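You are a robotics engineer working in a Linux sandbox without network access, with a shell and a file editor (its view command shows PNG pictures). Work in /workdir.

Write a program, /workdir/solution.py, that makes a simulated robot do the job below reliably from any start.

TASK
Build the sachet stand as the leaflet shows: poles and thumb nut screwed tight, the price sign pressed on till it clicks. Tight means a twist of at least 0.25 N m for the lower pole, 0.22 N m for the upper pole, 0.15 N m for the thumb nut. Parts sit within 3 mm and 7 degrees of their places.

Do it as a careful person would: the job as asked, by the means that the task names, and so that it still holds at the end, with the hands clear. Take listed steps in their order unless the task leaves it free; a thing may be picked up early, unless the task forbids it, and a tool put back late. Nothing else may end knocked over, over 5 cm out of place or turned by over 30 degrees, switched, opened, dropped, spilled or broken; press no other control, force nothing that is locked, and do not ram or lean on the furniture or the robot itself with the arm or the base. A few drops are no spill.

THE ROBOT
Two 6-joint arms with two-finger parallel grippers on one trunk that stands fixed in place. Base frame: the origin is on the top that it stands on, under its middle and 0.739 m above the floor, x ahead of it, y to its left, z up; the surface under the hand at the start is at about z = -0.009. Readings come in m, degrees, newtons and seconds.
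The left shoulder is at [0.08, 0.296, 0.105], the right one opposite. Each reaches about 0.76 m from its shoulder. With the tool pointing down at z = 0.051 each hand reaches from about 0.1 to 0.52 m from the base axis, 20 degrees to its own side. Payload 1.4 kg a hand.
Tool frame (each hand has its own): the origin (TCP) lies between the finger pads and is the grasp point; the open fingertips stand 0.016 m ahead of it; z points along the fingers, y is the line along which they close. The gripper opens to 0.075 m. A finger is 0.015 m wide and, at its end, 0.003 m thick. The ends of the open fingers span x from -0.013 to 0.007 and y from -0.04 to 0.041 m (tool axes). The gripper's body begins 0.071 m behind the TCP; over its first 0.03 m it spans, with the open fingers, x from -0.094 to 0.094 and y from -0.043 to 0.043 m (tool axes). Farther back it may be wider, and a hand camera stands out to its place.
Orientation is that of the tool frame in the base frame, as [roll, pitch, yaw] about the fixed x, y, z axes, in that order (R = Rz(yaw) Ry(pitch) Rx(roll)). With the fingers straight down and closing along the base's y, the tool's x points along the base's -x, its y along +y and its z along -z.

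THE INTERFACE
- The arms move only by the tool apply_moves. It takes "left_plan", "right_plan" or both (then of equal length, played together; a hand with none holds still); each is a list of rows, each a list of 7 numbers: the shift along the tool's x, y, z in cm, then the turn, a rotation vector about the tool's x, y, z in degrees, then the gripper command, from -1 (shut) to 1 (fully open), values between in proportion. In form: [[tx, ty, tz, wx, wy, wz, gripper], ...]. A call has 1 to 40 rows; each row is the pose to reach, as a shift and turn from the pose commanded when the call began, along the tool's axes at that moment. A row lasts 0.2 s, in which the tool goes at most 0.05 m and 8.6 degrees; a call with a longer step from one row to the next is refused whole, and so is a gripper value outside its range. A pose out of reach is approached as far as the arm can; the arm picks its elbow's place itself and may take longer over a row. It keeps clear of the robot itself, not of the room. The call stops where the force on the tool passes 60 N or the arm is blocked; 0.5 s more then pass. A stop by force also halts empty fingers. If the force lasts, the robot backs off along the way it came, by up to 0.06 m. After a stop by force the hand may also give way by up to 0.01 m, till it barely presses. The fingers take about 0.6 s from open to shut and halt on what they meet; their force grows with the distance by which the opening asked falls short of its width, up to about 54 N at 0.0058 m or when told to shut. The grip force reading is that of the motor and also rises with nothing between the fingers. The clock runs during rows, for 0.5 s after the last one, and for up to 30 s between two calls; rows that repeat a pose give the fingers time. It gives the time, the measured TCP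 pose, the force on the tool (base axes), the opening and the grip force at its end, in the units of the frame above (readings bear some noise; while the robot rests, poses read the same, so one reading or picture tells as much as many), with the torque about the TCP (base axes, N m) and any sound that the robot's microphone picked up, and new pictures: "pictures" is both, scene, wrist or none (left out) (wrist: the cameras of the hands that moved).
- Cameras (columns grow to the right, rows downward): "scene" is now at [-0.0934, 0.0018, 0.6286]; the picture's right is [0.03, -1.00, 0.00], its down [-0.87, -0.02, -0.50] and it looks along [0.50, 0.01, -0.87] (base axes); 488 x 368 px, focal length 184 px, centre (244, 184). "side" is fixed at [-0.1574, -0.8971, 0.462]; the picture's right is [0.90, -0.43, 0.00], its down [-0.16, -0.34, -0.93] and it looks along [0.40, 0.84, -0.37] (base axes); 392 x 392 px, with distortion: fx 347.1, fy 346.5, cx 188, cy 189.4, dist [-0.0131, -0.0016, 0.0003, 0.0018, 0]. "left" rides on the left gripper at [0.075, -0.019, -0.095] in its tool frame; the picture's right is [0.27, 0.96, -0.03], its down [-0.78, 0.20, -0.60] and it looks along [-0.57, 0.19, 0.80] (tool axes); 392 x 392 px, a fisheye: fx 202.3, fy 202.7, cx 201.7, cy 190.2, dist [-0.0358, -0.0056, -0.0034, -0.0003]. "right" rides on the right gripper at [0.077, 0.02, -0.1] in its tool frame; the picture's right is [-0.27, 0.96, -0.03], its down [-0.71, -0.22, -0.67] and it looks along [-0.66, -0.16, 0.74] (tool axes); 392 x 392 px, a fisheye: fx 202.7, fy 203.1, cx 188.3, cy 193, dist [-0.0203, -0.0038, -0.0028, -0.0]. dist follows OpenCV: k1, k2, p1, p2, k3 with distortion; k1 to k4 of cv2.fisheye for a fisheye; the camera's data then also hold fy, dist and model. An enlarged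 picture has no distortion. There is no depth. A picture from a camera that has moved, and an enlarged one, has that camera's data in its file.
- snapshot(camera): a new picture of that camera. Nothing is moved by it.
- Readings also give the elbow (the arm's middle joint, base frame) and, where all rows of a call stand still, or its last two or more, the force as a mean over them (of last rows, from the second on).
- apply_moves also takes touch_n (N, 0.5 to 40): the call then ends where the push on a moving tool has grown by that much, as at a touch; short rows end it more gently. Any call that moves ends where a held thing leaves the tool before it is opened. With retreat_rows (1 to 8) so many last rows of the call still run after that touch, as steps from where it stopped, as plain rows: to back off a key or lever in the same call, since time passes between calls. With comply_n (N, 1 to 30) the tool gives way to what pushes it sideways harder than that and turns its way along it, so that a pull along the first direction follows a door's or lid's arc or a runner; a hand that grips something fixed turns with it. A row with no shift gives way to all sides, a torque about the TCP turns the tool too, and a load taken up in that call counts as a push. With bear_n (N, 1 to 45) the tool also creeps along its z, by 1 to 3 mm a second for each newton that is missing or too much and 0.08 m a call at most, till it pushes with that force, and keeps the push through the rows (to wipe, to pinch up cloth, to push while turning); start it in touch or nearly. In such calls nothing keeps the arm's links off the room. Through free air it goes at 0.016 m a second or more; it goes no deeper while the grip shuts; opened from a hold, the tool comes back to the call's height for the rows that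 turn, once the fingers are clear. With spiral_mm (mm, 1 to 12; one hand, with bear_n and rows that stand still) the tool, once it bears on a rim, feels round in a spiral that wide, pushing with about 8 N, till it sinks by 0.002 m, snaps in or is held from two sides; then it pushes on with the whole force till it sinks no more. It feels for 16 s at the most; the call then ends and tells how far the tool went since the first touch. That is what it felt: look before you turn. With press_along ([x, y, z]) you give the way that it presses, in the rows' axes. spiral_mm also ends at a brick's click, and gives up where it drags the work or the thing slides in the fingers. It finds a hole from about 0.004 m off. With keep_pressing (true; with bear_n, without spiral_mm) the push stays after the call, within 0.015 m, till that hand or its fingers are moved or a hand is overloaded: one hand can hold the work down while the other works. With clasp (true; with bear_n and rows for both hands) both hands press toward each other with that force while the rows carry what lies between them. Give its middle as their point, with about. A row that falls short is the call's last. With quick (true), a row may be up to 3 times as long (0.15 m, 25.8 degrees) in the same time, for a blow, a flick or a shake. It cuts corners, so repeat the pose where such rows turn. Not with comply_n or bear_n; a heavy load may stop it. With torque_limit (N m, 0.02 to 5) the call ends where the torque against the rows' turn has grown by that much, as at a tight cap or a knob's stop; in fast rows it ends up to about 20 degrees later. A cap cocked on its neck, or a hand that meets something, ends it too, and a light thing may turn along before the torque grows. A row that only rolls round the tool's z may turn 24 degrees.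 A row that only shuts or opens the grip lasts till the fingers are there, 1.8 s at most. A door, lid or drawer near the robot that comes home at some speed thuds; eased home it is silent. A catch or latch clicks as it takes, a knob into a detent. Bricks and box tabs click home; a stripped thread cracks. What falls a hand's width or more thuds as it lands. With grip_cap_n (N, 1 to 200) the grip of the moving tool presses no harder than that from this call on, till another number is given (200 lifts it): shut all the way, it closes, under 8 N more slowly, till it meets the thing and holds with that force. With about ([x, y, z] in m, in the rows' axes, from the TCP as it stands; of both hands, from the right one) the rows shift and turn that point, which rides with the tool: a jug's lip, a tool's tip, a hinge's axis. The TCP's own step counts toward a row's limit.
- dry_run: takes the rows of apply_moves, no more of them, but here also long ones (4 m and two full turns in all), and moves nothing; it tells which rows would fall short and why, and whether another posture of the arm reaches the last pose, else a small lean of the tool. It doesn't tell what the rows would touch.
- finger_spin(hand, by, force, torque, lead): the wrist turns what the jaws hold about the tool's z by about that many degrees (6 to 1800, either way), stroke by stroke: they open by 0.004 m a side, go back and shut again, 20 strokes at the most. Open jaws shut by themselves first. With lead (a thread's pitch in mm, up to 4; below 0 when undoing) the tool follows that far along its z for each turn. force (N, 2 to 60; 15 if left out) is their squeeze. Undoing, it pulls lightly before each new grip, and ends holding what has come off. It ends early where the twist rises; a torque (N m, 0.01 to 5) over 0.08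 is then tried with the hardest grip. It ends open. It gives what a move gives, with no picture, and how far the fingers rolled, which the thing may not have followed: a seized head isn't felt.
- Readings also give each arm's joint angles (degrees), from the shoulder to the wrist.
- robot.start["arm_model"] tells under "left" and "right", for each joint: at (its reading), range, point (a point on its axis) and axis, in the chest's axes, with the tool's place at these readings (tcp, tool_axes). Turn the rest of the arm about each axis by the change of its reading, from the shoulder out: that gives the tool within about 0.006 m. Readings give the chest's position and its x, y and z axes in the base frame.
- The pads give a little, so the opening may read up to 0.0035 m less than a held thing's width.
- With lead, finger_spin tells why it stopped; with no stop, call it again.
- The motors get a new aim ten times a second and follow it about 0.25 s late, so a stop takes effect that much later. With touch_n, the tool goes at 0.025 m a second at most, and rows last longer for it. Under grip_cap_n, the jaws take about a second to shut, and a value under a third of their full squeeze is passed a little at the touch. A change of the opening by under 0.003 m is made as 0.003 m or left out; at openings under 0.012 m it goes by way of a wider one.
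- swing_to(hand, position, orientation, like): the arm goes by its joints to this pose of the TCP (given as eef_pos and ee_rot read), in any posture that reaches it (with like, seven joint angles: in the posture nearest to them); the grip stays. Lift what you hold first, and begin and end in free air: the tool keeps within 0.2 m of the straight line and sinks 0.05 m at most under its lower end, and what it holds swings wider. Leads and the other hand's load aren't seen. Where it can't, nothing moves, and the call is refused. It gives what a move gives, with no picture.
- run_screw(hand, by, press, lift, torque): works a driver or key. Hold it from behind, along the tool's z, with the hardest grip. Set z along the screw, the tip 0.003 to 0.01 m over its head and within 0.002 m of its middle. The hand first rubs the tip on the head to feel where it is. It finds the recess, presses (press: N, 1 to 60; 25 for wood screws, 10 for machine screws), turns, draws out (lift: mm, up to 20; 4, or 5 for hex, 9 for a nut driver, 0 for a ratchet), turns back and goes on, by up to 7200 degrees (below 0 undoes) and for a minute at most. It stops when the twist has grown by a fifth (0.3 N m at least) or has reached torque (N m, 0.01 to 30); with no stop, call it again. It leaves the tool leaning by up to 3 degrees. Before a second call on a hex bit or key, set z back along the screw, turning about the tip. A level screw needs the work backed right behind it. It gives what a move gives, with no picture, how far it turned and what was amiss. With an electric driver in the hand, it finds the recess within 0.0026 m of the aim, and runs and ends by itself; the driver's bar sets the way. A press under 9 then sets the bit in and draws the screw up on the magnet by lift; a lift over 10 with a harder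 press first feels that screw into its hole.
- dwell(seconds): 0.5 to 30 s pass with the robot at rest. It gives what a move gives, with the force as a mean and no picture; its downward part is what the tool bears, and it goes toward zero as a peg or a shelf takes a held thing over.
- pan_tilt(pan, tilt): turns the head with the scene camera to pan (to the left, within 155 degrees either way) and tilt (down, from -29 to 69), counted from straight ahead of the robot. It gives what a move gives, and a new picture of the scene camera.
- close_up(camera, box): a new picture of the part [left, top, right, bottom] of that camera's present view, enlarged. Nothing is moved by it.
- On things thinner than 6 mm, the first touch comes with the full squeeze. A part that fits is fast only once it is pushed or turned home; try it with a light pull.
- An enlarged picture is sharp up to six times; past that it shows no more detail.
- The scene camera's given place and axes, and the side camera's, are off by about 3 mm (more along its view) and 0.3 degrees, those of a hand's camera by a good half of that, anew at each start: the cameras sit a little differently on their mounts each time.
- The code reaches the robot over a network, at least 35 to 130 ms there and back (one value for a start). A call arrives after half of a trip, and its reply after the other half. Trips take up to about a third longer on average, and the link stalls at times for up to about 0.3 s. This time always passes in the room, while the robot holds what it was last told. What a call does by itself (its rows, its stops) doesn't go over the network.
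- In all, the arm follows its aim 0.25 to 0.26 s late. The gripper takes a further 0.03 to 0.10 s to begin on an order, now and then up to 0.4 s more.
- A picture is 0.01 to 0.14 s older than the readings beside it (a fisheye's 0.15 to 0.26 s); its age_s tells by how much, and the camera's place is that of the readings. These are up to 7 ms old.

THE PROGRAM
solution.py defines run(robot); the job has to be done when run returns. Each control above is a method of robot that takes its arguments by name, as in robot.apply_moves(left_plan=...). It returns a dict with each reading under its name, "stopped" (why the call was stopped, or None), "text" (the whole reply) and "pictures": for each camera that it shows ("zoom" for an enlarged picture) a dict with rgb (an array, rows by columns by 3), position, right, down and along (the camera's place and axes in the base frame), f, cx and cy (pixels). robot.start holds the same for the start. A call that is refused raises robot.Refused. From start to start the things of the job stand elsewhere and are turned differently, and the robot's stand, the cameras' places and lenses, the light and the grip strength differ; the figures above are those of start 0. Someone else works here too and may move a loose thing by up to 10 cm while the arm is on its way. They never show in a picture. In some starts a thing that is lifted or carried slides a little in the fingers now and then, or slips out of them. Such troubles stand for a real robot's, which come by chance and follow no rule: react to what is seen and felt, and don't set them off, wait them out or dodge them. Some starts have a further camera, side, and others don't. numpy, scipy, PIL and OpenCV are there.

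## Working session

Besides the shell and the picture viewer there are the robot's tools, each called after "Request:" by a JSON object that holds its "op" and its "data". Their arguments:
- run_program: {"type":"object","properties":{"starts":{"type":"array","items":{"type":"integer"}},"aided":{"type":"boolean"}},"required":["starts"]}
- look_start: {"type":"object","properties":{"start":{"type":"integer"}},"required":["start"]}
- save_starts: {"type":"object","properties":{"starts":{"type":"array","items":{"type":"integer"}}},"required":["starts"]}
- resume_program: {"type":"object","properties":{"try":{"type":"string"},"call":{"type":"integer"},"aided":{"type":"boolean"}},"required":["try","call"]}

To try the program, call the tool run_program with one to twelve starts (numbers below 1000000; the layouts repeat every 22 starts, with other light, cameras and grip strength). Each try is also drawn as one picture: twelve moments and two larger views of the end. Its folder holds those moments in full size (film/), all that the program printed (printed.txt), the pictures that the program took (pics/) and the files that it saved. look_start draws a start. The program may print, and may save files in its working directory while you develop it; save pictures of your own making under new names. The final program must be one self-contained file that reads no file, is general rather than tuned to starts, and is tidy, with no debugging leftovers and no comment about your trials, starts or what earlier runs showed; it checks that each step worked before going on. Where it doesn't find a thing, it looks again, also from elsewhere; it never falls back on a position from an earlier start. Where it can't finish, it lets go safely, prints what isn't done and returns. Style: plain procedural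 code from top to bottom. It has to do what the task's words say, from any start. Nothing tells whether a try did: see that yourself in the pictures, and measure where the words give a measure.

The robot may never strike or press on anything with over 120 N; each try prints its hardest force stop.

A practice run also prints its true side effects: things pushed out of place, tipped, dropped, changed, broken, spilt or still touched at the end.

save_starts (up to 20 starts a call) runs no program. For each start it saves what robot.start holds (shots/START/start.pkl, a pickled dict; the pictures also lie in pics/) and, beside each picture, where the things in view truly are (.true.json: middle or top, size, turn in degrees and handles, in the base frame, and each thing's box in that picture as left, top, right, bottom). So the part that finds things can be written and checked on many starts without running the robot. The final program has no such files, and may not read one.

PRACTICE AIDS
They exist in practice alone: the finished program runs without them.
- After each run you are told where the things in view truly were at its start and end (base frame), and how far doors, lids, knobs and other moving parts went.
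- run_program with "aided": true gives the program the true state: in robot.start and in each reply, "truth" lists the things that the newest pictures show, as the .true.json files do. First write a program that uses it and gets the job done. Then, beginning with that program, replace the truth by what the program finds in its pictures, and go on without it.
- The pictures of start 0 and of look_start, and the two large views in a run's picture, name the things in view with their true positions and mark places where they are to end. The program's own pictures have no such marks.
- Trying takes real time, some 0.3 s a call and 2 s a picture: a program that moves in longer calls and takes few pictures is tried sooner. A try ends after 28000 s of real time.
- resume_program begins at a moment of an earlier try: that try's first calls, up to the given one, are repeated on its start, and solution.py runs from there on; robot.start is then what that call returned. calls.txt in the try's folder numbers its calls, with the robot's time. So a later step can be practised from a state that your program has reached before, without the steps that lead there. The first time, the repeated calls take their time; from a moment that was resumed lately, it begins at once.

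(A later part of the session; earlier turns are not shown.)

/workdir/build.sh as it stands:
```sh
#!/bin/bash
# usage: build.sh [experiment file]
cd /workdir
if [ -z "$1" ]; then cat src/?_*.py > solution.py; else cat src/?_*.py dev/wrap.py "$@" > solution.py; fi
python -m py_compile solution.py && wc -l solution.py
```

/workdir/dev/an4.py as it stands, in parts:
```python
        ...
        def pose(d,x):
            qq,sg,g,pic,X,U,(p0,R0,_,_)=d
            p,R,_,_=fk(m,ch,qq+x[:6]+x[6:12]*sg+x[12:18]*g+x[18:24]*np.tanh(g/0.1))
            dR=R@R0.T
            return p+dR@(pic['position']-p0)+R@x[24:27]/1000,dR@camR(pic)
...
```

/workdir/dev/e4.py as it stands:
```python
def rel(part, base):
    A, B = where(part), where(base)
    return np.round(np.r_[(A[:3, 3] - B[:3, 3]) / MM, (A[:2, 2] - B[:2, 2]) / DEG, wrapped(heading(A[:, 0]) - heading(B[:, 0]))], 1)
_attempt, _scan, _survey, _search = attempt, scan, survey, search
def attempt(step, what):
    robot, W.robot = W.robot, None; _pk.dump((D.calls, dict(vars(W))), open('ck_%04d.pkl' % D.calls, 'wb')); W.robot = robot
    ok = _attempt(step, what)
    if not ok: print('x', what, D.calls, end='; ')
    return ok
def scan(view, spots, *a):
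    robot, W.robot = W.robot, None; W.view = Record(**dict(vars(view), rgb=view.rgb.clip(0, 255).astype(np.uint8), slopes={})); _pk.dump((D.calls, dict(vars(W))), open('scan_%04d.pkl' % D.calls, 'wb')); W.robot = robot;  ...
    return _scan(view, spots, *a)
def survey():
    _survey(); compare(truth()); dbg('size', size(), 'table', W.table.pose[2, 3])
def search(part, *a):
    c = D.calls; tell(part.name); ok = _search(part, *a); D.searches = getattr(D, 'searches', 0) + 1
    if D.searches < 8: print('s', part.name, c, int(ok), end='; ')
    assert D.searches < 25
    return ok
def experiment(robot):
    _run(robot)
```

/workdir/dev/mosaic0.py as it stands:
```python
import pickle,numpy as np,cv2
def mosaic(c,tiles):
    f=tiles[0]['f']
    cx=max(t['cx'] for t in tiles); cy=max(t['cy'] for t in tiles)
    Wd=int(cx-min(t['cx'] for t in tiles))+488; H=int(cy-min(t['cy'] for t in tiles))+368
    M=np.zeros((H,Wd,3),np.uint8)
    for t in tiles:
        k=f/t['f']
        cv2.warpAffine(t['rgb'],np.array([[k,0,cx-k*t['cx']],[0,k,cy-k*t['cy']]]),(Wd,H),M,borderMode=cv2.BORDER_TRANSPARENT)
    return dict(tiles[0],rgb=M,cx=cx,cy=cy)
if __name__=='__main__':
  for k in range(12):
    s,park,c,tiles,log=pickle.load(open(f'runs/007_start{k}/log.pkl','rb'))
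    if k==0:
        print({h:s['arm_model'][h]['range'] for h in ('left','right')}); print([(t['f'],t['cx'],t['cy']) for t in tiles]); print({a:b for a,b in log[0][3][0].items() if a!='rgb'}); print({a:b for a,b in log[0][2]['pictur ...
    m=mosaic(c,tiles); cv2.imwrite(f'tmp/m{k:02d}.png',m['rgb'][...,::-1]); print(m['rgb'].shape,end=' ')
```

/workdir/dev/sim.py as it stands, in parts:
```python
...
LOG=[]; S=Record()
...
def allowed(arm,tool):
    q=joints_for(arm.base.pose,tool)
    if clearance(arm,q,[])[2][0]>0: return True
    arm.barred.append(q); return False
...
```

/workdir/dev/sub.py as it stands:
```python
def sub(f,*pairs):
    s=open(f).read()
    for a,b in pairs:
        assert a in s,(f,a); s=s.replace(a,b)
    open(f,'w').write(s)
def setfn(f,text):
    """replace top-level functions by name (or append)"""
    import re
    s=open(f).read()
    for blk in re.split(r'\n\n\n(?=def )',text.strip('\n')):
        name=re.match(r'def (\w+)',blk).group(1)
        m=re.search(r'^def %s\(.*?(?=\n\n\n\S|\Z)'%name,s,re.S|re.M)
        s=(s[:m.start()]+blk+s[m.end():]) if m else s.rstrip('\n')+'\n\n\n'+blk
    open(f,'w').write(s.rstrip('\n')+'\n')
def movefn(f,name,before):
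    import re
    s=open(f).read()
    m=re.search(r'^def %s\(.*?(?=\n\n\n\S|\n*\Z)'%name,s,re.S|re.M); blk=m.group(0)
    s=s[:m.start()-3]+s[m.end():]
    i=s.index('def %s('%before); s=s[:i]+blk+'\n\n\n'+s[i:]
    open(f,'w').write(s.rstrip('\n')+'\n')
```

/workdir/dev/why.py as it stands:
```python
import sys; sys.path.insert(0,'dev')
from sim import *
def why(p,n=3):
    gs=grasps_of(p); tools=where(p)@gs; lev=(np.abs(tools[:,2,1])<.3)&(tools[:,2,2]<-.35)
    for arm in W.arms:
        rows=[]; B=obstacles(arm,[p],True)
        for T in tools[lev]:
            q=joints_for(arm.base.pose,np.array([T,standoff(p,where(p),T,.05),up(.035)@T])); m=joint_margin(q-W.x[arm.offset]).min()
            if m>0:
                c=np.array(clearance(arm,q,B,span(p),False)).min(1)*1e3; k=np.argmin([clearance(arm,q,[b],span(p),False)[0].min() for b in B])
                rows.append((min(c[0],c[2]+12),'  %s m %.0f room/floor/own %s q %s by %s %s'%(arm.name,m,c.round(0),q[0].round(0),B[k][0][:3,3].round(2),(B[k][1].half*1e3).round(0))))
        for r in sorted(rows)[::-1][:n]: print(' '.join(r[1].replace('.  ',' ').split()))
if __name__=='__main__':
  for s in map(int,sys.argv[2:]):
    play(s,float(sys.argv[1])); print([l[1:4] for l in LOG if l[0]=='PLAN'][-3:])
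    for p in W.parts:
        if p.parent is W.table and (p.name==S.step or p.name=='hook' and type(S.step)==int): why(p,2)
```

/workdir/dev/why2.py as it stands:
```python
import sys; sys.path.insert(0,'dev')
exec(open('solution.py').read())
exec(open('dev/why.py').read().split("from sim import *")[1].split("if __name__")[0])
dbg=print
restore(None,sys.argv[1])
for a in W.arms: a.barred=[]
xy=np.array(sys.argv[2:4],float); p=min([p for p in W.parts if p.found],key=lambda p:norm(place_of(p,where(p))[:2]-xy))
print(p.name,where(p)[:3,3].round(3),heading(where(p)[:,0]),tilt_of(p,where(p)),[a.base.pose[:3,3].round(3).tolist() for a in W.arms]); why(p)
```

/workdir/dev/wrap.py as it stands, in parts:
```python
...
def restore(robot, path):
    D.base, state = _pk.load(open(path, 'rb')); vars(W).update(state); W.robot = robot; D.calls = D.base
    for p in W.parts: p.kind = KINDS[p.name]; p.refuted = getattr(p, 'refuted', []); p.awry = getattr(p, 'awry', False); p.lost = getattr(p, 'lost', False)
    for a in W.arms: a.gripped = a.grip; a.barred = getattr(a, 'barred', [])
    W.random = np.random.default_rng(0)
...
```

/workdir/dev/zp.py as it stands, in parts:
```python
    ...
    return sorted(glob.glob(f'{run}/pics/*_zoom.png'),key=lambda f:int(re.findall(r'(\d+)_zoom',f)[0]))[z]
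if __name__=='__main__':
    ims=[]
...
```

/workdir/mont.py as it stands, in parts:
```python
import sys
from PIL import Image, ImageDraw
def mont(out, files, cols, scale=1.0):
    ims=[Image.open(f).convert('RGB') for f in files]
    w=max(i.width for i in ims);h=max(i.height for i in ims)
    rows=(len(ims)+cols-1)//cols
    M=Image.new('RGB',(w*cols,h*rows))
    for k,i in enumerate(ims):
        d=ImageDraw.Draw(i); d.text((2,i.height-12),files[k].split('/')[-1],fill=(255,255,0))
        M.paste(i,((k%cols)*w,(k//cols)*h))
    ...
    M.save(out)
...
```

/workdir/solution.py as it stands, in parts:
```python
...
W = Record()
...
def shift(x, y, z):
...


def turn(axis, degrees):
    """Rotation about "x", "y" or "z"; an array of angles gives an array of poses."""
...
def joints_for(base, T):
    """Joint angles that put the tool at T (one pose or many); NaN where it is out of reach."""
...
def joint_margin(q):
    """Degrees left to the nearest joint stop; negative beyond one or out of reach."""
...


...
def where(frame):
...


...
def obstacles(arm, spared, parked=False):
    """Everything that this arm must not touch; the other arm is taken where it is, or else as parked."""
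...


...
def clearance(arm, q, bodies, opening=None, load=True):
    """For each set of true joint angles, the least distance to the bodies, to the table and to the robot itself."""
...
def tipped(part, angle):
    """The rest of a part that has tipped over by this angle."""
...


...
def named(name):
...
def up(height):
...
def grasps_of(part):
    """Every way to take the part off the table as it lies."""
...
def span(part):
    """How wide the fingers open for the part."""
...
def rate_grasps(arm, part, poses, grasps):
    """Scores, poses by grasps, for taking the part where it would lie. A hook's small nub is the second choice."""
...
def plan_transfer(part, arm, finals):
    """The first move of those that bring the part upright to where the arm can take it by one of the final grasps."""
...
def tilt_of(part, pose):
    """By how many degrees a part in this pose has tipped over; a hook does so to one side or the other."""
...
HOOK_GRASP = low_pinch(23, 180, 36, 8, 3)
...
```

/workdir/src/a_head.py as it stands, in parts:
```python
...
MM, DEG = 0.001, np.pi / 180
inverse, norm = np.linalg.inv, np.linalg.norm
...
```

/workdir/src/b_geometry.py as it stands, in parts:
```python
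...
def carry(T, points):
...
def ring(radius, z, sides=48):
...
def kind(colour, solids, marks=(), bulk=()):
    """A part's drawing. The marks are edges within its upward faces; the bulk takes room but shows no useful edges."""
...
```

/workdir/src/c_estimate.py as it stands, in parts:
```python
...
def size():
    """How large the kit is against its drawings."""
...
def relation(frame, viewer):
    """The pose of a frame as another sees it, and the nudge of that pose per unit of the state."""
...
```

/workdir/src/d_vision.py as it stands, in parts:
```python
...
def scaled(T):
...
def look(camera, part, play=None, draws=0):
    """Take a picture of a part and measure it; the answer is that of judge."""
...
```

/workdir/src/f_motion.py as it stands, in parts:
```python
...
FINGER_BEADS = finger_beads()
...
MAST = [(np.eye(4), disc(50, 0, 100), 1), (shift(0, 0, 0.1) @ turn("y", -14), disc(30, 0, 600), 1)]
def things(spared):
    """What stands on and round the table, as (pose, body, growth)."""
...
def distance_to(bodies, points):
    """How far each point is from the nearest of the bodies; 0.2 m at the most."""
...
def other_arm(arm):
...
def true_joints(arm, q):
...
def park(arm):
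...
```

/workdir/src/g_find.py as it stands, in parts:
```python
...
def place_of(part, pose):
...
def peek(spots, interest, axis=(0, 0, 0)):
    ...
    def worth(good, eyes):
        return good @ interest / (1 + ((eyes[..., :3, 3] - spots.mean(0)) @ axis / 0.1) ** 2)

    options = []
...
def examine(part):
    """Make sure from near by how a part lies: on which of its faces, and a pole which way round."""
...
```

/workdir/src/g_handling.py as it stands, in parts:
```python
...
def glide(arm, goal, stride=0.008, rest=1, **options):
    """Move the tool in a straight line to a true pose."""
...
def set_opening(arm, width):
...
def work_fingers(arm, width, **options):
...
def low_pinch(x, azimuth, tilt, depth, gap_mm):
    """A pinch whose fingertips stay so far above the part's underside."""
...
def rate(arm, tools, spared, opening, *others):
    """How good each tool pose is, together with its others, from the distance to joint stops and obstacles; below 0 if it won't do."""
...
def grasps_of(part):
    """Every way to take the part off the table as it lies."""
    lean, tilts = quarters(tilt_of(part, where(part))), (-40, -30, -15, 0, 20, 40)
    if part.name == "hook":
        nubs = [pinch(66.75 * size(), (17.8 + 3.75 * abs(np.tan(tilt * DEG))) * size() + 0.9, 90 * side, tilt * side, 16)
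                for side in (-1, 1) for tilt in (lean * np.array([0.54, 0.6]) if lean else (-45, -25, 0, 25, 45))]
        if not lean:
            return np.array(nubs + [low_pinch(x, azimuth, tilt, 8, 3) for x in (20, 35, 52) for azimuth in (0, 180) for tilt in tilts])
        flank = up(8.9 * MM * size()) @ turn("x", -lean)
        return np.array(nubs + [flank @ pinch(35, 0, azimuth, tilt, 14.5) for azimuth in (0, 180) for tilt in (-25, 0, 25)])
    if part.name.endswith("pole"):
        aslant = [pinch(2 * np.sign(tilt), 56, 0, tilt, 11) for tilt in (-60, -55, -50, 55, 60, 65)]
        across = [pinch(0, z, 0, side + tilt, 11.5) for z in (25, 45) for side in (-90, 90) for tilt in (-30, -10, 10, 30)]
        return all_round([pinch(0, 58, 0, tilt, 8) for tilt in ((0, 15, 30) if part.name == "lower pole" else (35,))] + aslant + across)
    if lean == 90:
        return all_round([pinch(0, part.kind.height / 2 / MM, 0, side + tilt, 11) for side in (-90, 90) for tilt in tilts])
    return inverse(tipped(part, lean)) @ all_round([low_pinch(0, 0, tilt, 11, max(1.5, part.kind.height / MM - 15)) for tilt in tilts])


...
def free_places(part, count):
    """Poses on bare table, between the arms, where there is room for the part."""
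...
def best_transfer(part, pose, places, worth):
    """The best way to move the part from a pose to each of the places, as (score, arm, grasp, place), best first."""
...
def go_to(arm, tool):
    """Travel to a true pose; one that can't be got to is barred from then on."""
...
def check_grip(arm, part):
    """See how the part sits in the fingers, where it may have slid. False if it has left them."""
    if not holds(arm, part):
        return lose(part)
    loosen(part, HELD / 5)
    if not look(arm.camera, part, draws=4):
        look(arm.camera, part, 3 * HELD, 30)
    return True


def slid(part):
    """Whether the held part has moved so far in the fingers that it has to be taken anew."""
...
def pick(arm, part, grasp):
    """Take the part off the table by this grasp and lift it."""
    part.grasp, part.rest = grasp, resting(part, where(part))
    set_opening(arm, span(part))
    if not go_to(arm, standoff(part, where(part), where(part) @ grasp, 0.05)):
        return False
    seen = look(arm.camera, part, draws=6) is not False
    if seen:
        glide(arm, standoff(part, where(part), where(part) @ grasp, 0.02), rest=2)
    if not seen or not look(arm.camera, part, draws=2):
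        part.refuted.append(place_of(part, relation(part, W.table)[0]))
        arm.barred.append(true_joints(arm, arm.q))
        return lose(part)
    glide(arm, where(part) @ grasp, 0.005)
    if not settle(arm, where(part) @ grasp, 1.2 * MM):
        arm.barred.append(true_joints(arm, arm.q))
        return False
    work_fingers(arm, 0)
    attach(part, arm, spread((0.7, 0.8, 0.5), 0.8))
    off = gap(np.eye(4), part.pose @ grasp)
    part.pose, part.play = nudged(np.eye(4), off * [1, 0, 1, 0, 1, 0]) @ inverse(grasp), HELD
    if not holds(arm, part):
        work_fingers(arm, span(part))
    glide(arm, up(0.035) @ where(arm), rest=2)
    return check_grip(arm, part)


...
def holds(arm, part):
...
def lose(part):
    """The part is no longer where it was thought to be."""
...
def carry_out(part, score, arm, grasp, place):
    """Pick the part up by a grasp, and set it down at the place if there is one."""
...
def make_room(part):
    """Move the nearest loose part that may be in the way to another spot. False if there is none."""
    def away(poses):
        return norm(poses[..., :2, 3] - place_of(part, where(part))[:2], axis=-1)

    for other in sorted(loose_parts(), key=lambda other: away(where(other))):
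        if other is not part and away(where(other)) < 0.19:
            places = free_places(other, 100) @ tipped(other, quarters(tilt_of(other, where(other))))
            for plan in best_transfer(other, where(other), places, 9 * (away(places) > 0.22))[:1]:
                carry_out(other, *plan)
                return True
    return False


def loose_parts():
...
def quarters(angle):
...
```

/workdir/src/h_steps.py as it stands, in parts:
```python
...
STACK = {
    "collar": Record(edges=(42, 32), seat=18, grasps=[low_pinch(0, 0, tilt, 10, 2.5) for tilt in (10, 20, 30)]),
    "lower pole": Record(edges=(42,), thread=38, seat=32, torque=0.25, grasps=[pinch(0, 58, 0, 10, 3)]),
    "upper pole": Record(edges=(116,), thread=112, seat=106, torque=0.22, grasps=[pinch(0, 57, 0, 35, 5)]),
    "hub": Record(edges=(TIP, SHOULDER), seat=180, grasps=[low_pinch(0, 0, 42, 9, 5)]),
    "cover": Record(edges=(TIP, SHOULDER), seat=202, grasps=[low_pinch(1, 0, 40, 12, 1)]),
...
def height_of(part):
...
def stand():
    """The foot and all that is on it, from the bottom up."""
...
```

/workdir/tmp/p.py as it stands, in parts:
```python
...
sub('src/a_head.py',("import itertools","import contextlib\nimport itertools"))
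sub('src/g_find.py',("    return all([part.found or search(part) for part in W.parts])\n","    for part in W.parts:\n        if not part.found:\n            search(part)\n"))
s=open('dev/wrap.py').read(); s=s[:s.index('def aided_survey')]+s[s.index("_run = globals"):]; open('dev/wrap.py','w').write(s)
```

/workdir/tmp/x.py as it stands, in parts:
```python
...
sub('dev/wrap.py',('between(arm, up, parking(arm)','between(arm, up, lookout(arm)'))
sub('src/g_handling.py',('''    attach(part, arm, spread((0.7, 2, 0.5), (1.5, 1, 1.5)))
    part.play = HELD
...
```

View /workdir/tmp/a.png

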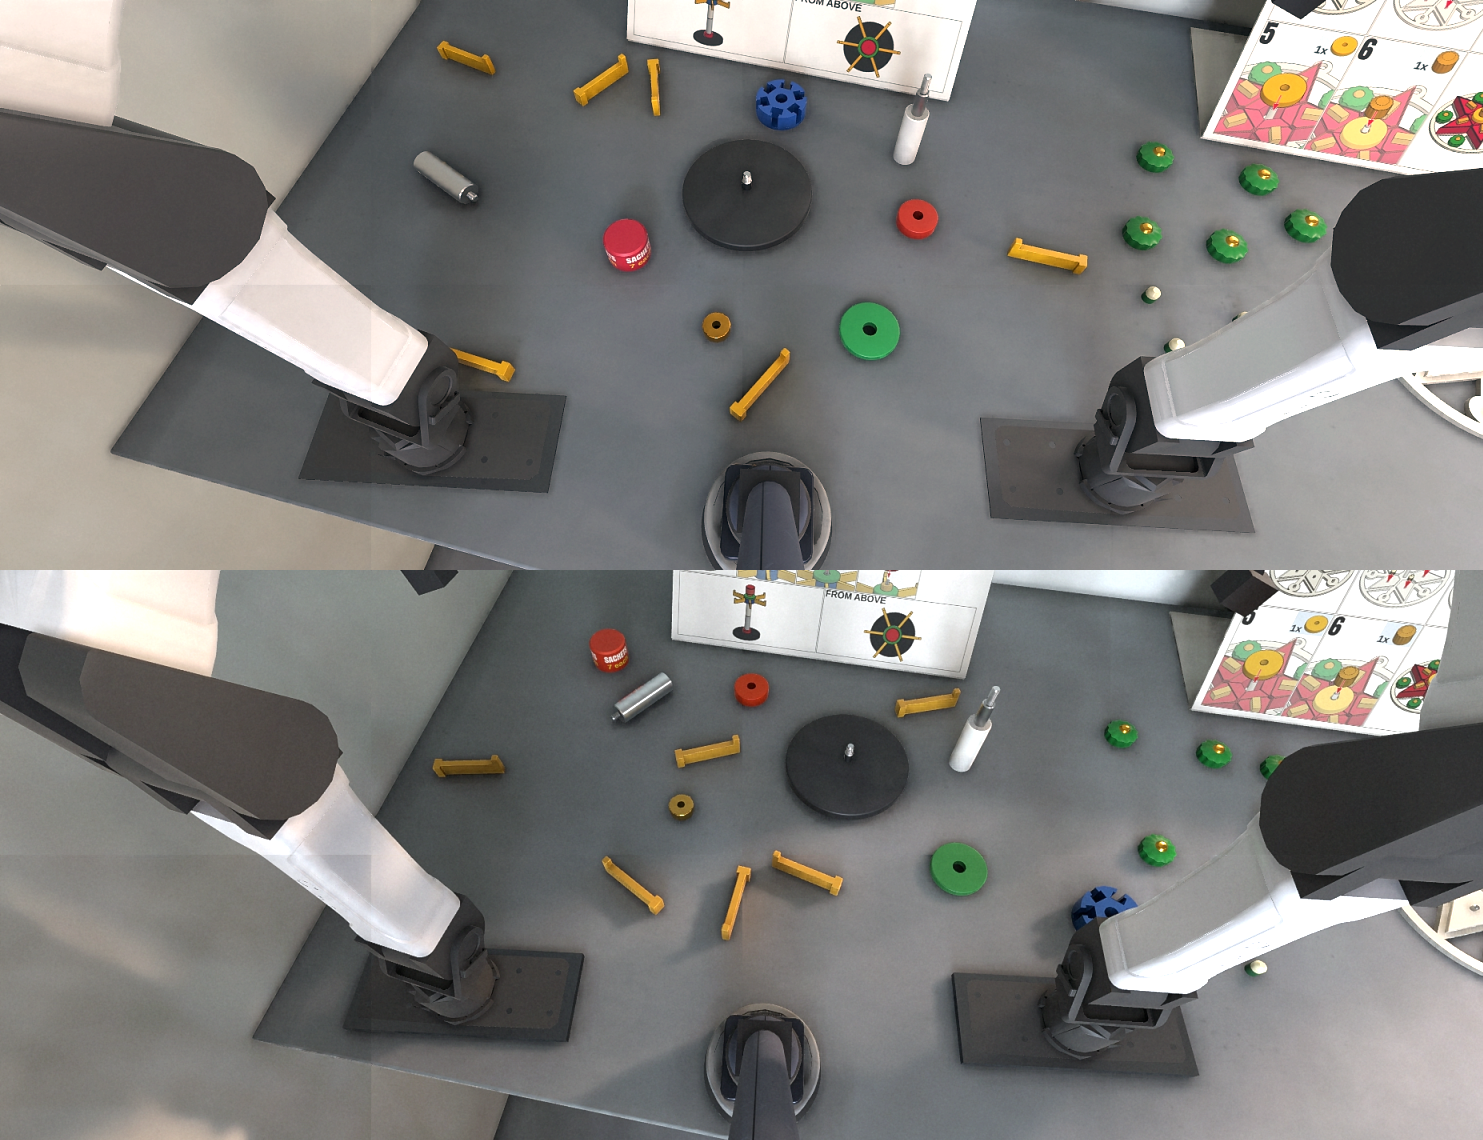

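```bash
cd /workdir && python - <<'E'
import sys; sys.path.insert(0,'dev')
from sub import *
sub('dev/wrap.py',("p.lost = getattr(p, 'lost', False)","p.lost = getattr(p, 'lost', False); p.sure = getattr(p, 'sure', True)"))
E
./build.sh dev/e4.py; cat > dev/dead.py <<'E'
import sys; sys.path.insert(0,'dev')
exec(open('solution.py').read())
dbg=lambda *a:0
restore(None,'runs/020_start25/ck_0056.pkl'); W.clutter=[]
for a in W.arms: a.base.pose=a.nominal.copy(); a.base.pose[2,3]=W.table.pose[2,3]+.003; W.x[a.offset]=0
for p in W.parts: p.found=False
def best(p,pose,gs):
    out=[]
    for arm in W.arms:
        T=pose@gs; T=T[T[:,2,2]<-.35]
        q=joints_for(arm.base.pose,np.array([T,up(.035)@T])); ok=joint_margin(q).min(0)>2.5
        if not ok.any(): out.append(-99); continue
        r,f,o=[v.reshape(2,-1).min(0) for v in clearance(arm,q[:,ok].reshape(-1,6),obstacles(arm,[p],True),span(p),False)]
        out.append(np.where(f>0,np.minimum(r,o),-.099).max()*1e3)
    return max(out)
ys=np.arange(.42,.15,-.02)
if __name__=='__main__':
  for name in sys.argv[1:]:
    p=named(name); p.pose=np.eye(4); p.grasp=np.eye(4); gs=grasps_of(p); print(name,'   y',(ys*100).round())
    for yaw in ([0,45,90,135,270] if name=='hook' else [0]):
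      for x in (.12,.135,.15,.165,.18)[yaw%180!=90 and name=='hook':]:
        print(yaw,x,' '.join('%4d'%best(p,where(W.table)@shift(x,y,0)@turn('z',yaw)@tipped(p,0),gs) for y in ys))
E
python dev/dead.py nut cover hook
```

```text
2177 solution.py
nut    y [42. 40. 38. 36. 34. 32. 30. 28. 26. 24. 22. 20. 18. 16.]
0 0.12   14   10    1   -5  -14  -19  -24  -19   -3    3    3   15   29   43
0 0.135   23   23   14    0   -4  -12  -14  -12    8   18   18   24   39   51
0 0.15   33   30   19   12    2    1   -2    1    3   20   30   36   48   59
0 0.165   47   40   32   18   14   10   11   10   14   37   43   46   60   73
0 0.18   58   51   40   31   25   24   18   24   35   48   58   59   66   77
cover    y [42. 40. 38. 36. 34. 32. 30. 28. 26. 24. 22. 20. 18. 16.]
0 0.12   14   10    1  -11  -16  -22  -27  -22   -4   -4    6   26   36   50
0 0.135   22   19    8    0  -10  -14  -16  -14    8   10   13   29   48   58
0 0.15   33   25   13    5    0   -5   -6   -5    0   20   27   38   54   64
0 0.165   40   36   25   17    8    7    4    7    8   33   34   46   61   74
0 0.18   55   43   35   26   19   17   16   24   35   48   48   53   65   77
hook    y [42. 40. 38. 36. 34. 32. 30. 28. 26. 24. 22. 20. 18. 16.]
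0 0.135   22   11   14   14   15    7   12   10   15   20   33   50   56   65
0 0.15   25   20   25   23   28   20   23   24   28   27   34   45   59   74
0 0.165   34   35   37   36   41   34   34   34   41   36   37   35   50   67
0 0.18   50   50   51   51   52   49   46   49   52   51   51   50   50   61
45 0.135   56   47   38   23   13    8    2   -6   -2    7   13   47   47   52
45 0.15   63   59   47   36   27   21    7    1    5   38   52   62   62   66
45 0.165   60   66   58   49   37   22   11    9   30   41   54   66   65   66
45 0.18   62   70   62   57   44   33   20   17   36   46   58   61   65   76
90 0.12   34   22   14    6   -6  -15  -18  -19  -16   -2    3    6   22   31
90 0.135   33   29   17    4   -2   -6   -9   -8   -7   -1   17   19   30   44
90 0.15   32   29   17   10    5    2    0    2    3    4   21   34   41   55
90 0.165   30   30   22   16   14   13   12   11   16   15   28   45   54   65
90 0.18   26   27   26   26   26   24   24   23   25   28   38   46   57   71
135 0.135   29   21   11    7   -2  -12  -19   -4    3   15   28   31   42   58
135 0.15   40   30   25   12    5   -4   -9   -4    1   35   43   45   53   67
135 0.165   52   42   31   24   13    2    0    3   38   47   58   59   66   78
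135 0.18   63   53   40   31   19   12   20   28   40   53   68   74   80   83
270 0.12    2  -12  -17  -17  -16  -19  -18  -15   -6    6   14   22   38   53
270 0.135    1   -4   -8   -8   -7   -8   -9   -6   -2    4   18   29   42   56
270 0.15    8    3    4    4    3    2    0    2    5   10   27   36   47   60
270 0.165   14   13   14   14   16   11   12   13   14   18   33   50   57   70
270 0.18   21   20   22   25   25   23   24   24   26   31   40   49   61   76
```

```bash
cd /workdir && ./dv 020_start26 559 650 'fit.*(left|right)|PLAN|OPTION.*True|TRUTH|stopped|heard|STEP|SEARCH' 170 | head -50
```

```text
[559] STEP 3 True
[559] PLAN hook 4.9 left -1.0 [.17 .13 -0. 1.]
[563] fit left hook sup .78 sh 1.00 sur 3 mm [-.1 -.4 -1.9] deg [.4 -.2 -.2]
[565] fit left hook sup .70 sh 1.00 sur 5 mm [-0. -.5 -.4] deg [.3 -.2 .1]
[570] fit left hook sup .84 sh .61 sur 2 mm [-.6 1. -1.3] deg [.1 .6 -.2]
[572] fit left hook sup .82 sh .61 sur 1 mm [-.2 .5 -.6] deg [-.6 -.2 0.]
[580] fit left hook sup .50 sh .84 sur 91 mm [-6.7 7.6 6.6] deg [.2 -1.3 -.4]
[581] TRUTH hook arm [.286,-.089,.013] yaw -143.0 tilt 0 [.0,.026]
[581] TRUTH hook arm [.443,-.161,.19] yaw -60.0 tilt 6 [.173,.207]
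[581] TRUTH hook arm [.144,.099,.063] yaw -94.0 tilt 1 [.049,.076]
[581] TRUTH hook arm [.392,-.161,.192] yaw -120.0 tilt 5 [.176,.208]
[581] TRUTH hook arm [.321,.022,.013] yaw 141.0 tilt 0 [.0,.026]
[581] TRUTH hook arm [.469,-.117,.191] yaw .0 tilt 5 [.175,.207]
[581] SEARCH hook
[601] OPTION hook .84 [.52 .16 .01] 63 [-.04 -1. 0.] False True
[601] PLAN sign 5.0 left -.77 [.27 -.02 -0. 1.]
[609] fit left sign sup .70 sh 1.00 sur 8 mm [-.5 .3 -.2] deg [-0. -5.7 .7]
[611] fit left sign sup .66 sh 1.00 sur 4 mm [.2 .6 1.] deg [-.5 .7 -.2]
[617] fit left sign sup .72 sh .77 sur 1 mm [-.5 .4 .9] deg [-.6 -.3 -.1]
[619] fit left sign sup .63 sh .71 sur 1 mm [.1 .2 -.7] deg [.7 0. .2]
[626] fit left sign sup .67 sh 1.00 sur 1 mm [.2 -.7 .4] deg [-.4 1.9 .2]
[626] PLAN cover 5.0 left -.94 [.19 -.08 -0. 1.]
[629] fit left cover sup .64 sh 1.00 sur 2 mm [.1 .4 .3] deg [-.6 1.8 -1.1]
[631] fit left cover sup .63 sh 1.00 sur 2 mm [-.1 .1 -.4] deg [.2 -3.4 1.3]
[635] fit left cover sup .74 sh .86 sur 1 mm [-.1 -.3 .2] deg [-.7 -.3 .1]
[637] fit left cover sup .61 sh .86 sur 1 mm [-.1 -.1 -.1] deg [.2 -.2 -.2]
[644] fit left cover sup .71 sh 1.00 sur 2 mm [.2 .9 -.9] deg [-.2 -1.5 .7]
[644] PLAN hook none
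[644] STEP 4 False
[644] PLAN hook none
[644] STEP 4 False
[644] PLAN hook none
[644] STEP 4 False
[644] PLAN hook none
[644] STEP 4 False
[644] PLAN hook none
[644] STEP 4 False
[644] PLAN hook none
[644] STEP 4 False
```

```bash
cd /workdir && ./dv 020_start26 566 590 'apply' 200 | head -16; shopt -s nullglob; python mont.py tmp/a.png 4 1 runs/020_start26/fit_0565* runs/020_start26/fit_057* runs/020_start26/fit_0580*
```

```text
[566] mv l 6} t 927.7 [.2237,.0008,.0191] F [.9,.0,1.8] M [.02,.0,.06] w .0252 .1
[567] mv l 2} t 928.7 [.2225,.0014,.0174] F [.9,-.1,.7] M [.01,-.01,.03] w .0252 .1
[568] mv l 2} t 929.9 [.2224,.0011,.0174] F [.3,.1,2.6] M [.06,-.01,-.05] w .0062 57.4
[569] mv l 7} t 932.0 [.2227,.0005,.0531] F [-.3,.3,-2.0] M [-.01,-.05,-.01] w .0062 57.2
[571] mv l 31} t 938.9 [.1536,.0798,.0495] F [.9,-1.8,-.2] M [.01,.0,-.02] w .0062 56.9
[574] mv l 5} t 940.7 [.1536,.08,.0242] F [.9,-.6,.7] M [.04,.01,.02] w .0062 56.8
[575] mv l 5} t 942.5 [.1546,.08,.0192] F [.8,.3,3.0] M [.12,-.01,-.04] w .0062 57.1
[576] mv l 2} t 943.5 [.1547,.0801,.0195] F [.0,-.2,1.8] M [.07,-.02,.02] w .0062 57.3
[577] mv l 2} t 944.7 [.1547,.0807,.0198] F [.0,.0,-.4] M [.02,-.02,.0] w .0122 .0
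[578] mv l 2} t 945.9 [.1546,.0806,.0198] F [.0,.9,.3] M [.01,.02,.0] w .0252 .0
[579] mv l 9} t 948.3 [.1548,.0802,.0697] F [1.0,-.3,-.6] M [-.04,.0,.01] w .0252 .0
[582] mv l 19} t 952.9 [.3709,.2189,.3309] F [-.4,.0,-1.5] M [-.01,-.06,-.03] w .0252 .1
[583] mv r 6} t 954.7 [.368,-.2959,.3277] F [-2.1,-.7,-2.6] M [.01,.04,.02] w .0251 .1
```

View /workdir/tmp/a.png

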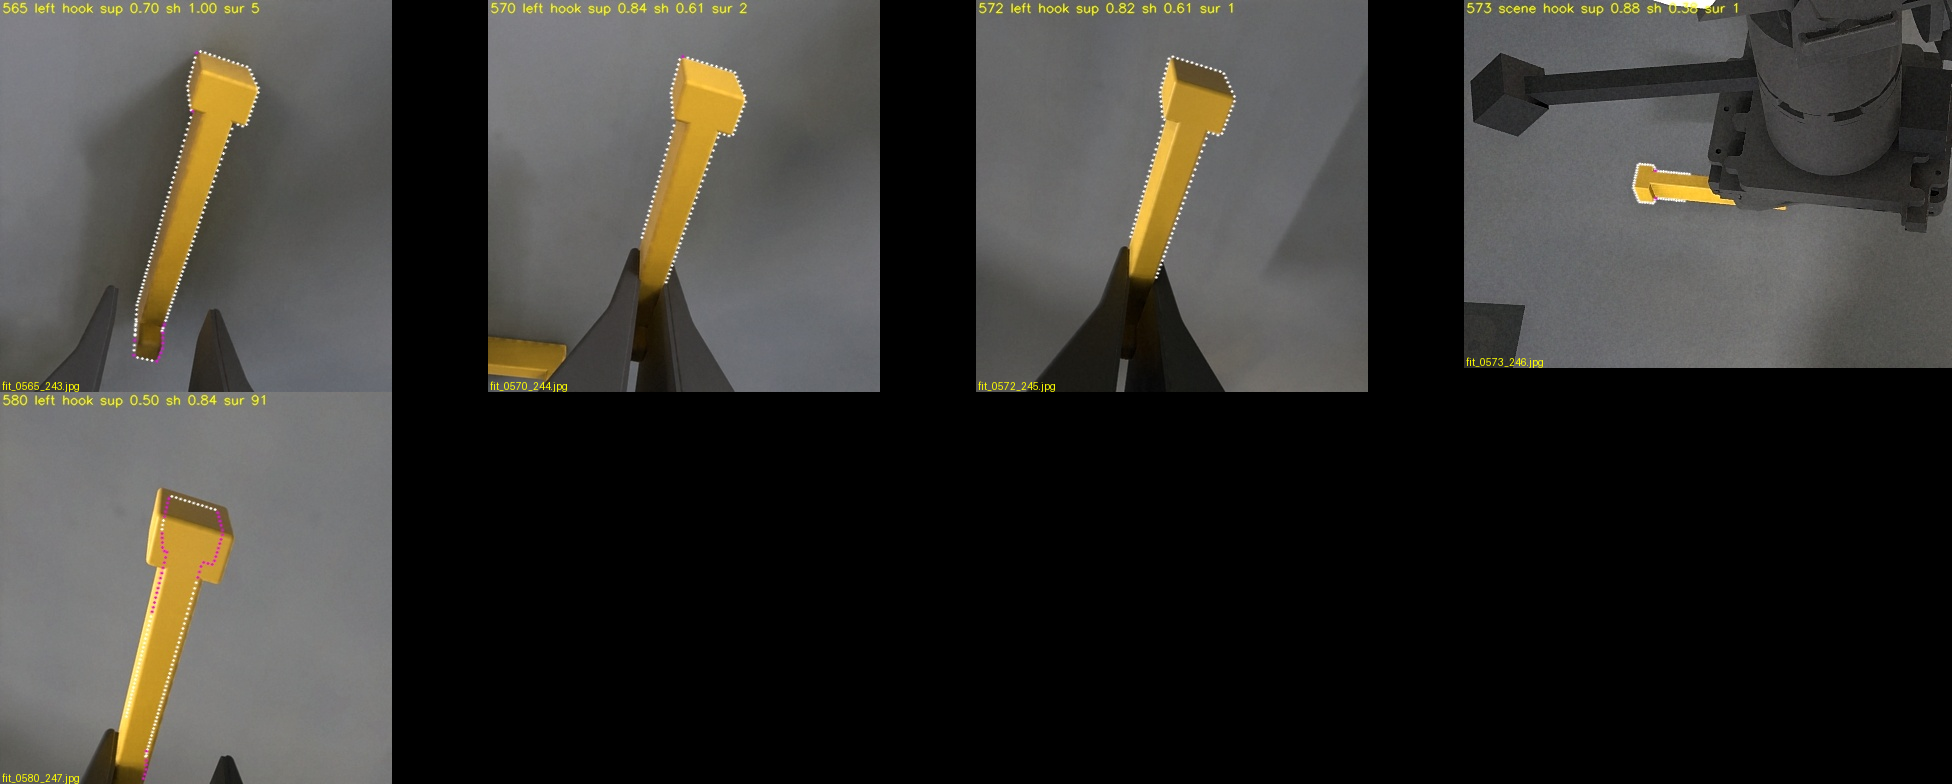

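```bash
cd /workdir && cat > tmp/t.py <<'E'
import sys,time; sys.path.insert(0,'dev')
exec(open('solution.py').read())
dbg=print
restore(None,'runs/020_start26/ck_0644.pkl')
for a in W.arms: a.barred=[]
p=[p for p in W.parts if p.name=='hook' and p.parent is W.table and p.pose[2,2]<.5][0]
print(p.pose, tilt_of(p,p.pose)); gs=grasps_of(p); T=where(p)@gs; print(T[:,2,1],T[:,2,2])
for a in W.arms: print(rate_grasps(a,p,where(p),gs)[0])
print(plan_transfer(p,W.arms[1],HOOK_GRASP[None]))
E
python tmp/t.py; python dev/why2.py runs/020_start26/ck_0644.pkl .52 .18
```

```text
[[ 0.45 -0.02 -0.89  0.52]
 [ 0.89 -0.04  0.46  0.16]
 [-0.04 -1.   -0.    0.01]
 [ 0.    0.    0.    1.  ]] -90.00743037554824
[-0.04 -0.04  0.04  0.04 -0.   -0.   -0.    0.    0.    0.  ] [ 0.75  0.81  0.75  0.81 -0.89 -1.   -0.92 -0.92 -1.   -0.89]
[-0.96 -0.96 -0.96 -0.96 -1.   -1.    4.19  4.42 -1.   -1.  ]
[-0.96 -0.96 -0.96 -0.96 -1.   -1.   -1.   -1.   -1.   -1.  ]
None
hook [0.52 0.16 0.  ] 62.92951762862459 -90.00743037554824 [[0.07, 0.303, -0.004], [0.059, -0.298, -0.003]]
left m 7 room/floor/own [ 70 2. 145.] q [-16 44 66 65 22 78.] by [ 0.54 -0.1 -0 ] [ 76. 212. 160.]
left m 0 room/floor/own [ 68 4. 145.] q [ -17 46 64 71 -2. -100.] by [ 0.54 -0.1 -0 ] [ 76. 212. 160.]
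left m 10 room/floor/own [ 54 2. 145.] q [-27 45 72 62 22. -91.] by [ 0.54 -0.1 -0 ] [ 76. 212. 160.]
```

```bash
cd /workdir && cat dev/sim.py
```

```text
# kinematic dry runs of the planner on random layouts
import sys,time,os; sys.path.insert(0,'dev')
os.environ['OPENBLAS_NUM_THREADS']='1'
from lib import *
from mosaic0 import mosaic
G=load(); np.set_printoptions(precision=3,suppress=True,linewidth=170); globals().update(G)
LOG=[]; S=Record()
def send(arm,aims,**o):
    aims=np.array(list(aims)); q=joints_for(arm.nominal,aims); S.calls+=1
    held=[p for p in W.parts if p.parent is arm]
    arm.opening=max((arm.grip+1)*.0375,width_of(held[0])-1.5*MM if held else .023)
    tq=np.array([true_joints(arm,x) for x in q[::2]]); tips=link_poses(arm.base.pose,tq)[5][:,:3,3]
    near=[p for p in W.parts if norm(tips-place_of(p,where(p)),axis=1).min()<p.kind.radius+.012]
    c=clearance(arm,tq,obstacles(arm,near),load=False)[0].min()
    if c<-0.002: S.hits.append((S.step,sys._getframe(3).f_code.co_name,sys._getframe(4).f_code.co_name,round(c*1e3)))
    arm.q,arm.aim,arm.gripped=q[-1],aims[-1],arm.grip
    W.reply.update({arm.name+'_eef_pos':arm.aim[:3,3],arm.name+'_ee_rot':Rotation.from_matrix(arm.aim[:3,:3]).as_euler('xyz',degrees=True),arm.name+'_contact_force':[9,0,0],'text':'click'}); return True
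def search(p,r=0): p.found=True; return True
def twist(arm): p=stand()[-1]; return .6*(height_of(p)<STACK[p.name].seat+2)
G.update(send=send,search=search,twist=twist,dbg=lambda*a:LOG.append(a),rel=lambda*a:0,tell=lambda*a:0,look=lambda*a,**k:True,friction=lambda*a:np.zeros((2,6)),bear=lambda*a:True)
def allowed(arm,tool):
    q=joints_for(arm.base.pose,tool)
    if clearance(arm,q,[])[2][0]>0: return True
    arm.barred.append(q); return False
G['allowed']=allowed; G['holds']=lambda a,p:p.parent is a
def room(k):
    fn='tmp/room%d.pkl'%k; s,park_,c,tiles,log=pickle.load(open(f'runs/007_start{k}/log.pkl','rb')); begin(Record(start=dict(s)))
    if not os.path.exists(fn):
        W.head.pose=lens_pose(tiles[0]); map_room(developed(W.scene,mosaic(c,tiles))); pickle.dump((W.scenery,park_.get('truth') or s['truth']),open(fn,'wb'))
    W.scenery,T=pickle.load(open(fn,'rb')); return T
def layout(seed,tips=0):
    T=room(seed%12); R=np.random.default_rng(seed); W.x[0]=R.uniform(-.05,.07)
    W.clutter=[(shift(*t['centre'][:2],0),disc(t['size'][0]*500+3,0,20,sides=8)) for t in T if t['name'] not in NAMES and 'leaf' not in t['name']]
    for a in W.arms: W.x[a.offset]=R.normal(0,[.5,.5,.5,3,3,3]); a.q=parking(a); a.aim=link_poses(a.nominal,a.q)[5]
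    T=[t for t in T if t['name'] in NAMES]
    for p in sorted(W.parts,key=lambda p:p.name not in('foot','upper pole')):
        t=next((t for t in T if NAMES[t['name']]==p.name),None); t and T.remove(t)
        lean=90*(p.name=='lower pole')
        if tips and p.name!='foot' and R.uniform()<tips: lean=R.choice({'hook':[90,-90],'hub':[90,180],'sign':[90,180],'cover':[0]}.get(p.name,[90]))
        if t and (seed<12 or p.name=='foot' or p.name=='upper pole' and not lean): p.pose=shift(*t['centre'][:2],0)@turn('z',t['yaw'])@tipped(p,lean)
        else:
            while 1:
                xy=R.uniform([0,-.45],[.55,.6]); p.pose=shift(*xy,0)@turn('z',R.uniform(0,360))@tipped(p,lean); P=carry(scaled(where(p)),p.kind.corners); P=np.vstack([P,(P+P.mean(0))/2,P.mean(0)]); P[:,2]=0.002
                if norm(xy-named('foot').pose[:2,3])<.4 and min(norm(xy-a.nominal[:2,3]) for a in W.arms)<.56 and distance_to(things(())+MAST,P).min()>.008 and distance_to(things(())[len(W.scenery):],P).min()>.02: break
        p.found=True
def play(seed,tips=0):
    layout(seed,tips); S.calls,S.hits=0,[]; LOG.clear(); t0=time.time(); bad=''
    arm=min(W.arms,key=lambda a:norm((where(named('foot'))-a.base.pose)[:2,3]))
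    for step,what in STEPS:
        S.step=what
        for k in range(3):
            for a in W.arms: a.barred=[]
            if ok:=step(arm,what): break
        if k: bad+=' retry:%s'%what
        if not ok:
            bad+=' FAIL %s %s'%(what,[(place_of(p,where(p))[:2].round(3).tolist(),round(heading(where(p)[:,0 if p.name=='hook' else 2])),round(tilt_of(p,where(p)))) for p in W.parts if p.parent is W.table and (p.name==what or p.name=='hook' and type(what)==int)]); break
    print(seed,'picks',sum(l[0]=='PLAN' for l in LOG),'calls',S.calls,'cpu %.0f'%(time.time()-t0),bad,sorted(S.hits,key=lambda h:h[-1])[:2] or '',flush=True)
if __name__=='__main__':
    for s in range(*map(int,sys.argv[1:3])): play(s,float(sys.argv[3]))
```

```bash
cd /workdir && python - <<'E'
import sys; sys.path.insert(0,'dev')
from sub import *
F='src/g_handling.py'
sub(F,("(lean * np.array([0.54, 0.6])","(-lean * np.array([0.54, 0.6])"),
('''            return np.array(nubs + [low_pinch(x, azimuth, tilt, 8, 3) for x in (20, 35, 52) for azimuth in (0, 180) for tilt in tilts])
''','''            bars = np.array([low_pinch(x, azimuth, tilt, 8, 3) for x in (16, 25, 37, 50) for azimuth in (0, 180) for tilt in tilts])
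            to_head = distance_to([(np.eye(4), part.kind.solids[0], size())], carry(bars, FINGER_BEADS[:, :3])) - FINGER_BEADS[:, 3]
            return np.r_[nubs, bars[to_head.min(1) > 3 * MM]]
'''),
('''        part.refuted.append(place_of(part, relation(part, W.table)[0]))
        arm.barred.append(true_joints(arm, arm.q))
        return lose(part)
''','''        arm.barred.append(true_joints(arm, arm.q))
        return refute(part)
'''),
('''    if not holds(arm, part):
        work_fingers(arm, span(part))
    glide(arm, up(0.035)''','''    if not holds(arm, part):
        arm.barred.append(true_joints(arm, arm.q))
        work_fingers(arm, span(part))
    glide(arm, up(0.035)'''))
setfn(F,'''def refute(part):
    """The part has turned out not to lie where it was seen."""
    part.refuted.append(place_of(part, relation(part, W.table)[0]))
    return lose(part)


def fetch(arm, part, finals):
    """Get the part into the arm's hand by one of the final grasps, after moving it about on the table if need be."""
    if part.parent is arm and check_grip(arm, part) and not slid(part):
        return True
    remedies, least = [drag, make_room] * 4, 1
    for _ in range(24):
        if not all(map(put_away, W.arms)) or not (part.found or search(part)):
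            return False
        if not part.sure:
            examine(part)
        scores = rate_grasps(arm, part, where(part), finals)[0] - 9 * (where(part)[2, 2] < 0.5)
        plan = None if scores.max() > 2.2 else plan_transfer(part, arm, finals)
        if scores.max() > max(0, plan[0] if plan else 0):
            plan = scores.max(), arm, finals[scores.argmax()], None
        if plan and plan[0] > least:
            carry_out(part, *plan)
            if plan[3] is None and part.parent is arm and not slid(part):
                return True
        elif remedies:
            dbg('PLAN', part.name, 'none', plan and plan[0], remedies[0].__name__)
            remedies.pop(0)(part)
            least = 0
        else:
            return refute(part)
    return False


def make_room(part):
    """Move the nearest loose part that may be in the way to another spot."""
    def away(poses):
        return norm(poses[..., :2, 3] - place_of(part, where(part))[:2], axis=-1)

    for other in sorted(loose_parts(), key=lambda other: away(where(other))):
        if other is not part and away(where(other)) < 0.19:
            places = free_places(other, 100) @ tipped(other, quarters(tilt_of(other, where(other))))
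            for plan in best_transfer(other, where(other), places, 9 * (away(places) > 0.22))[:1]:
                carry_out(other, *plan)
                return


def plan_drags(part):
    """Ways to draw a low part to where it can be grasped, as (score, arm, the tool touching its top, shift), best first."""
    corners = carry(scaled(where(part)), part.kind.corners)
    top = carry(scaled(where(part)), part.kind.solids[0].corners)
    tools = turn("z", W.random.uniform(0, 360, 600)) @ turn("y", W.random.uniform(120, 180, 600)) @ turn("z", W.random.uniform(0, 360, 600))
    tips = carry(tools, np.array([(x, y, 16) for x in (-5, 6) for y in (-2, 2)]) * MM)
    tools[:, :3, 3] = np.r_[top[:, :2].mean(0), top[:, 2].max()] - tips[np.arange(len(tips)), tips[..., 2].argmin(1)]
    plans = []
    for way in ring(0.07, 0, 12)[1:] if top[:, 2].max() - top[:, 2].min() < 0.037 else []:
        room = distance_to(things([part]) + MAST, np.r_[corners, (corners + corners.mean(0)) / 2] + np.linspace(0, way, 9)[:, None]).min(1)
        if room.min() > min(room[0] - 1 * MM, 4 * MM):
            worth = max(rate_grasps(arm, part, shift(*way) @ where(part), grasps_of(part)).max() for arm in W.arms)
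            starts = tools[tools[:, :3, 2] @ way < 0.01]
            for arm in W.arms * int(worth > 1):
                scores = rate(arm, starts, [part], 0, up(0.03) @ starts, shift(*way / 2) @ starts, shift(*way) @ starts)
                plans.append((min(scores.max(), worth) * (1 + worth / 10), arm, starts[scores.argmax()], shift(*way)))
    return sorted((plan for plan in plans if plan[0] > 0), key=lambda plan: -plan[0])


def drag(part):
    """Draw a part that can't be grasped where it lies onto open table, with the shut fingertips resting on it."""
    for score, arm, tool, way in plan_drags(part)[:1]:
        dbg('PLAN drag', part.name, score, arm.name, way[:2, 3], tool[2, :3])
        touch = inverse(where(part)) @ tool
        set_opening(arm, 0)
        if park(other_arm(arm)) and allowed(arm, tool) and go_to(arm, up(0.03) @ tool):
            if look(arm.camera, part, draws=6) is not False:
                glide(arm, up(-5 * MM) @ where(part) @ touch, 0.003, free=False)
                glide(arm, way @ up(-5 * MM) @ where(part) @ touch, 0.003, free=False)
                glide(arm, up(0.04) @ where(arm))
            lose(part)''')
movefn(F,'refute','fetch'); movefn(F,'plan_drags','loose_parts'); movefn(F,'drag','loose_parts')
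sub('dev/sim.py',("'text':'click'}); return True","'text':'click'}); W.clicked=True; return True"),
("def search(p,r=0): p.found=True; return True","""def search(p,r=0):
    if LOG[-1][0]=='PLAN drag' or S.way is not None: p.pose=shift(*S.way,0)@p.pose; S.way=None
    p.found=True; return True
S.way=None
def dbg_(*a):
    LOG.append(a)
    if a[0]=='PLAN drag': S.way=a[4]; S.drags+=1
def close_up(cam,pts,m):
    S.peeks.append((len(pts),round(norm(pts.mean(0)),2),round((where(cam)-where(named('lower pole'))@up(.042))[:3,3]@where(named('lower pole'))[:3,2],2)))"""),
("dbg=lambda*a:LOG.append(a)","close_up=close_up,dbg=dbg_"),("        p.found=True\ndef play","        p.found=True; p.sure=not lean\ndef play"),
("S.calls,S.hits=0,[];","S.calls,S.hits,S.drags,S.peeks=0,[],0,[];"),("'calls',S.calls,","'drags',S.drags,*np.array(S.peeks[:1]),"),
("def twist(arm): p=stand()[-1]; return .6*(height_of(p)<STACK[p.name].seat+2)","def twist(arm): return .6\nG['run_down']=lambda arm,p:(setattr(p,'pose',up(STACK[p.name].seat*MM*size())),True)[1]"))
E
./sim2 0 16 0
```

```text
0 picks 18 drags 0 [ 8.   0.3 -0. ] cpu 5  
1 picks 17 drags 0 [8.   0.37 0.  ] cpu 5  
2 picks 18 drags 0 [8.   0.29 0.02] cpu 4  
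3 picks 19 drags 1 [ 8.    0.36 -0.01] cpu 4  
4 picks 19 drags 0 [ 8.    0.33 -0.02] cpu 4  
5 picks 18 drags 0 [ 8.    0.34 -0.01] cpu 4  
6 picks 20 drags 0 [ 8.    0.37 -0.  ] cpu 7  
7 picks 19 drags 1 [8.   0.34 0.  ] cpu 5  
8 picks 21 drags 1 [8.   0.39 0.  ] cpu 5  [('upper pole', 'go_to', 'pick', -3)]
9 picks 19 drags 0 [8.   0.33 0.02] cpu 5  
10 picks 22 drags 0 [ 8.    0.41 -0.  ] cpu 5  
11 picks 18 drags 0 [8.   0.39 0.02] cpu 5  
12 picks 20 drags 0 [ 8.    0.34 -0.03] cpu 5  
13 picks 21 drags 1 [8.   0.41 0.01] cpu 8  [(1, 'glide', 'drag', -12), (1, 'park', 'carry_out', -7)]
14 picks 20 drags 0 [8.   0.38 0.  ] cpu 5  
15 picks 16 drags 0 [ 8.    0.29 -0.01] cpu 5  
```

```bash
cd /workdir && python - <<'E'
import sys; sys.path.insert(0,'dev')
from sub import *
sub('src/g_find.py',('''        return good @ interest / (1 + ((eyes[..., :3, 3] - spots.mean(0)) @ axis / 0.1) ** 2)
''','''        rays = eyes[..., :3, 3] - interest @ spots / interest.sum()
        return good @ interest / (1 + norm(rays, axis=-1) + (rays @ axis / 0.1) ** 2)
'''))
sub('dev/sim.py',("    if c<-0.002: S.hits.append((S.step,","    if c<-0.002: B=obstacles(arm,near); b=B[np.argmin([clearance(arm,tq,[b],load=False)[0].min() for b in B])]; S.hits.append((S.step,(b[1].half*1e3).round().tolist(),"))
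E
./sim2 12 72 0.25 | grep -E 'retry|FAIL|\[\(|Error|File' | cut -c1-250
```

```text
15 picks 42 drags 0 [ 8.    0.25 -0.01] cpu 8  retry:hub FAIL hub [([0.142, 0.256], 27, 90)] 
34 picks 72 drags 0 cpu 15  retry:collar FAIL collar [([0.158, 0.307], 0, 0)] 
36 picks 35 drags 0 [8.   0.29 0.  ] cpu 5  retry:collar FAIL collar [([0.154, -0.242], 174, 90)] 
41 picks 41 drags 0 [7.   0.4  0.09] cpu 8  retry:hub FAIL hub [([0.194, 0.295], -43, 90)] 
63 picks 22 drags 0 [ 8.    0.32 -0.  ] cpu 5  [(1, [38.0, 102.0, 12.0], 'glide', 'pick', -4)]
```

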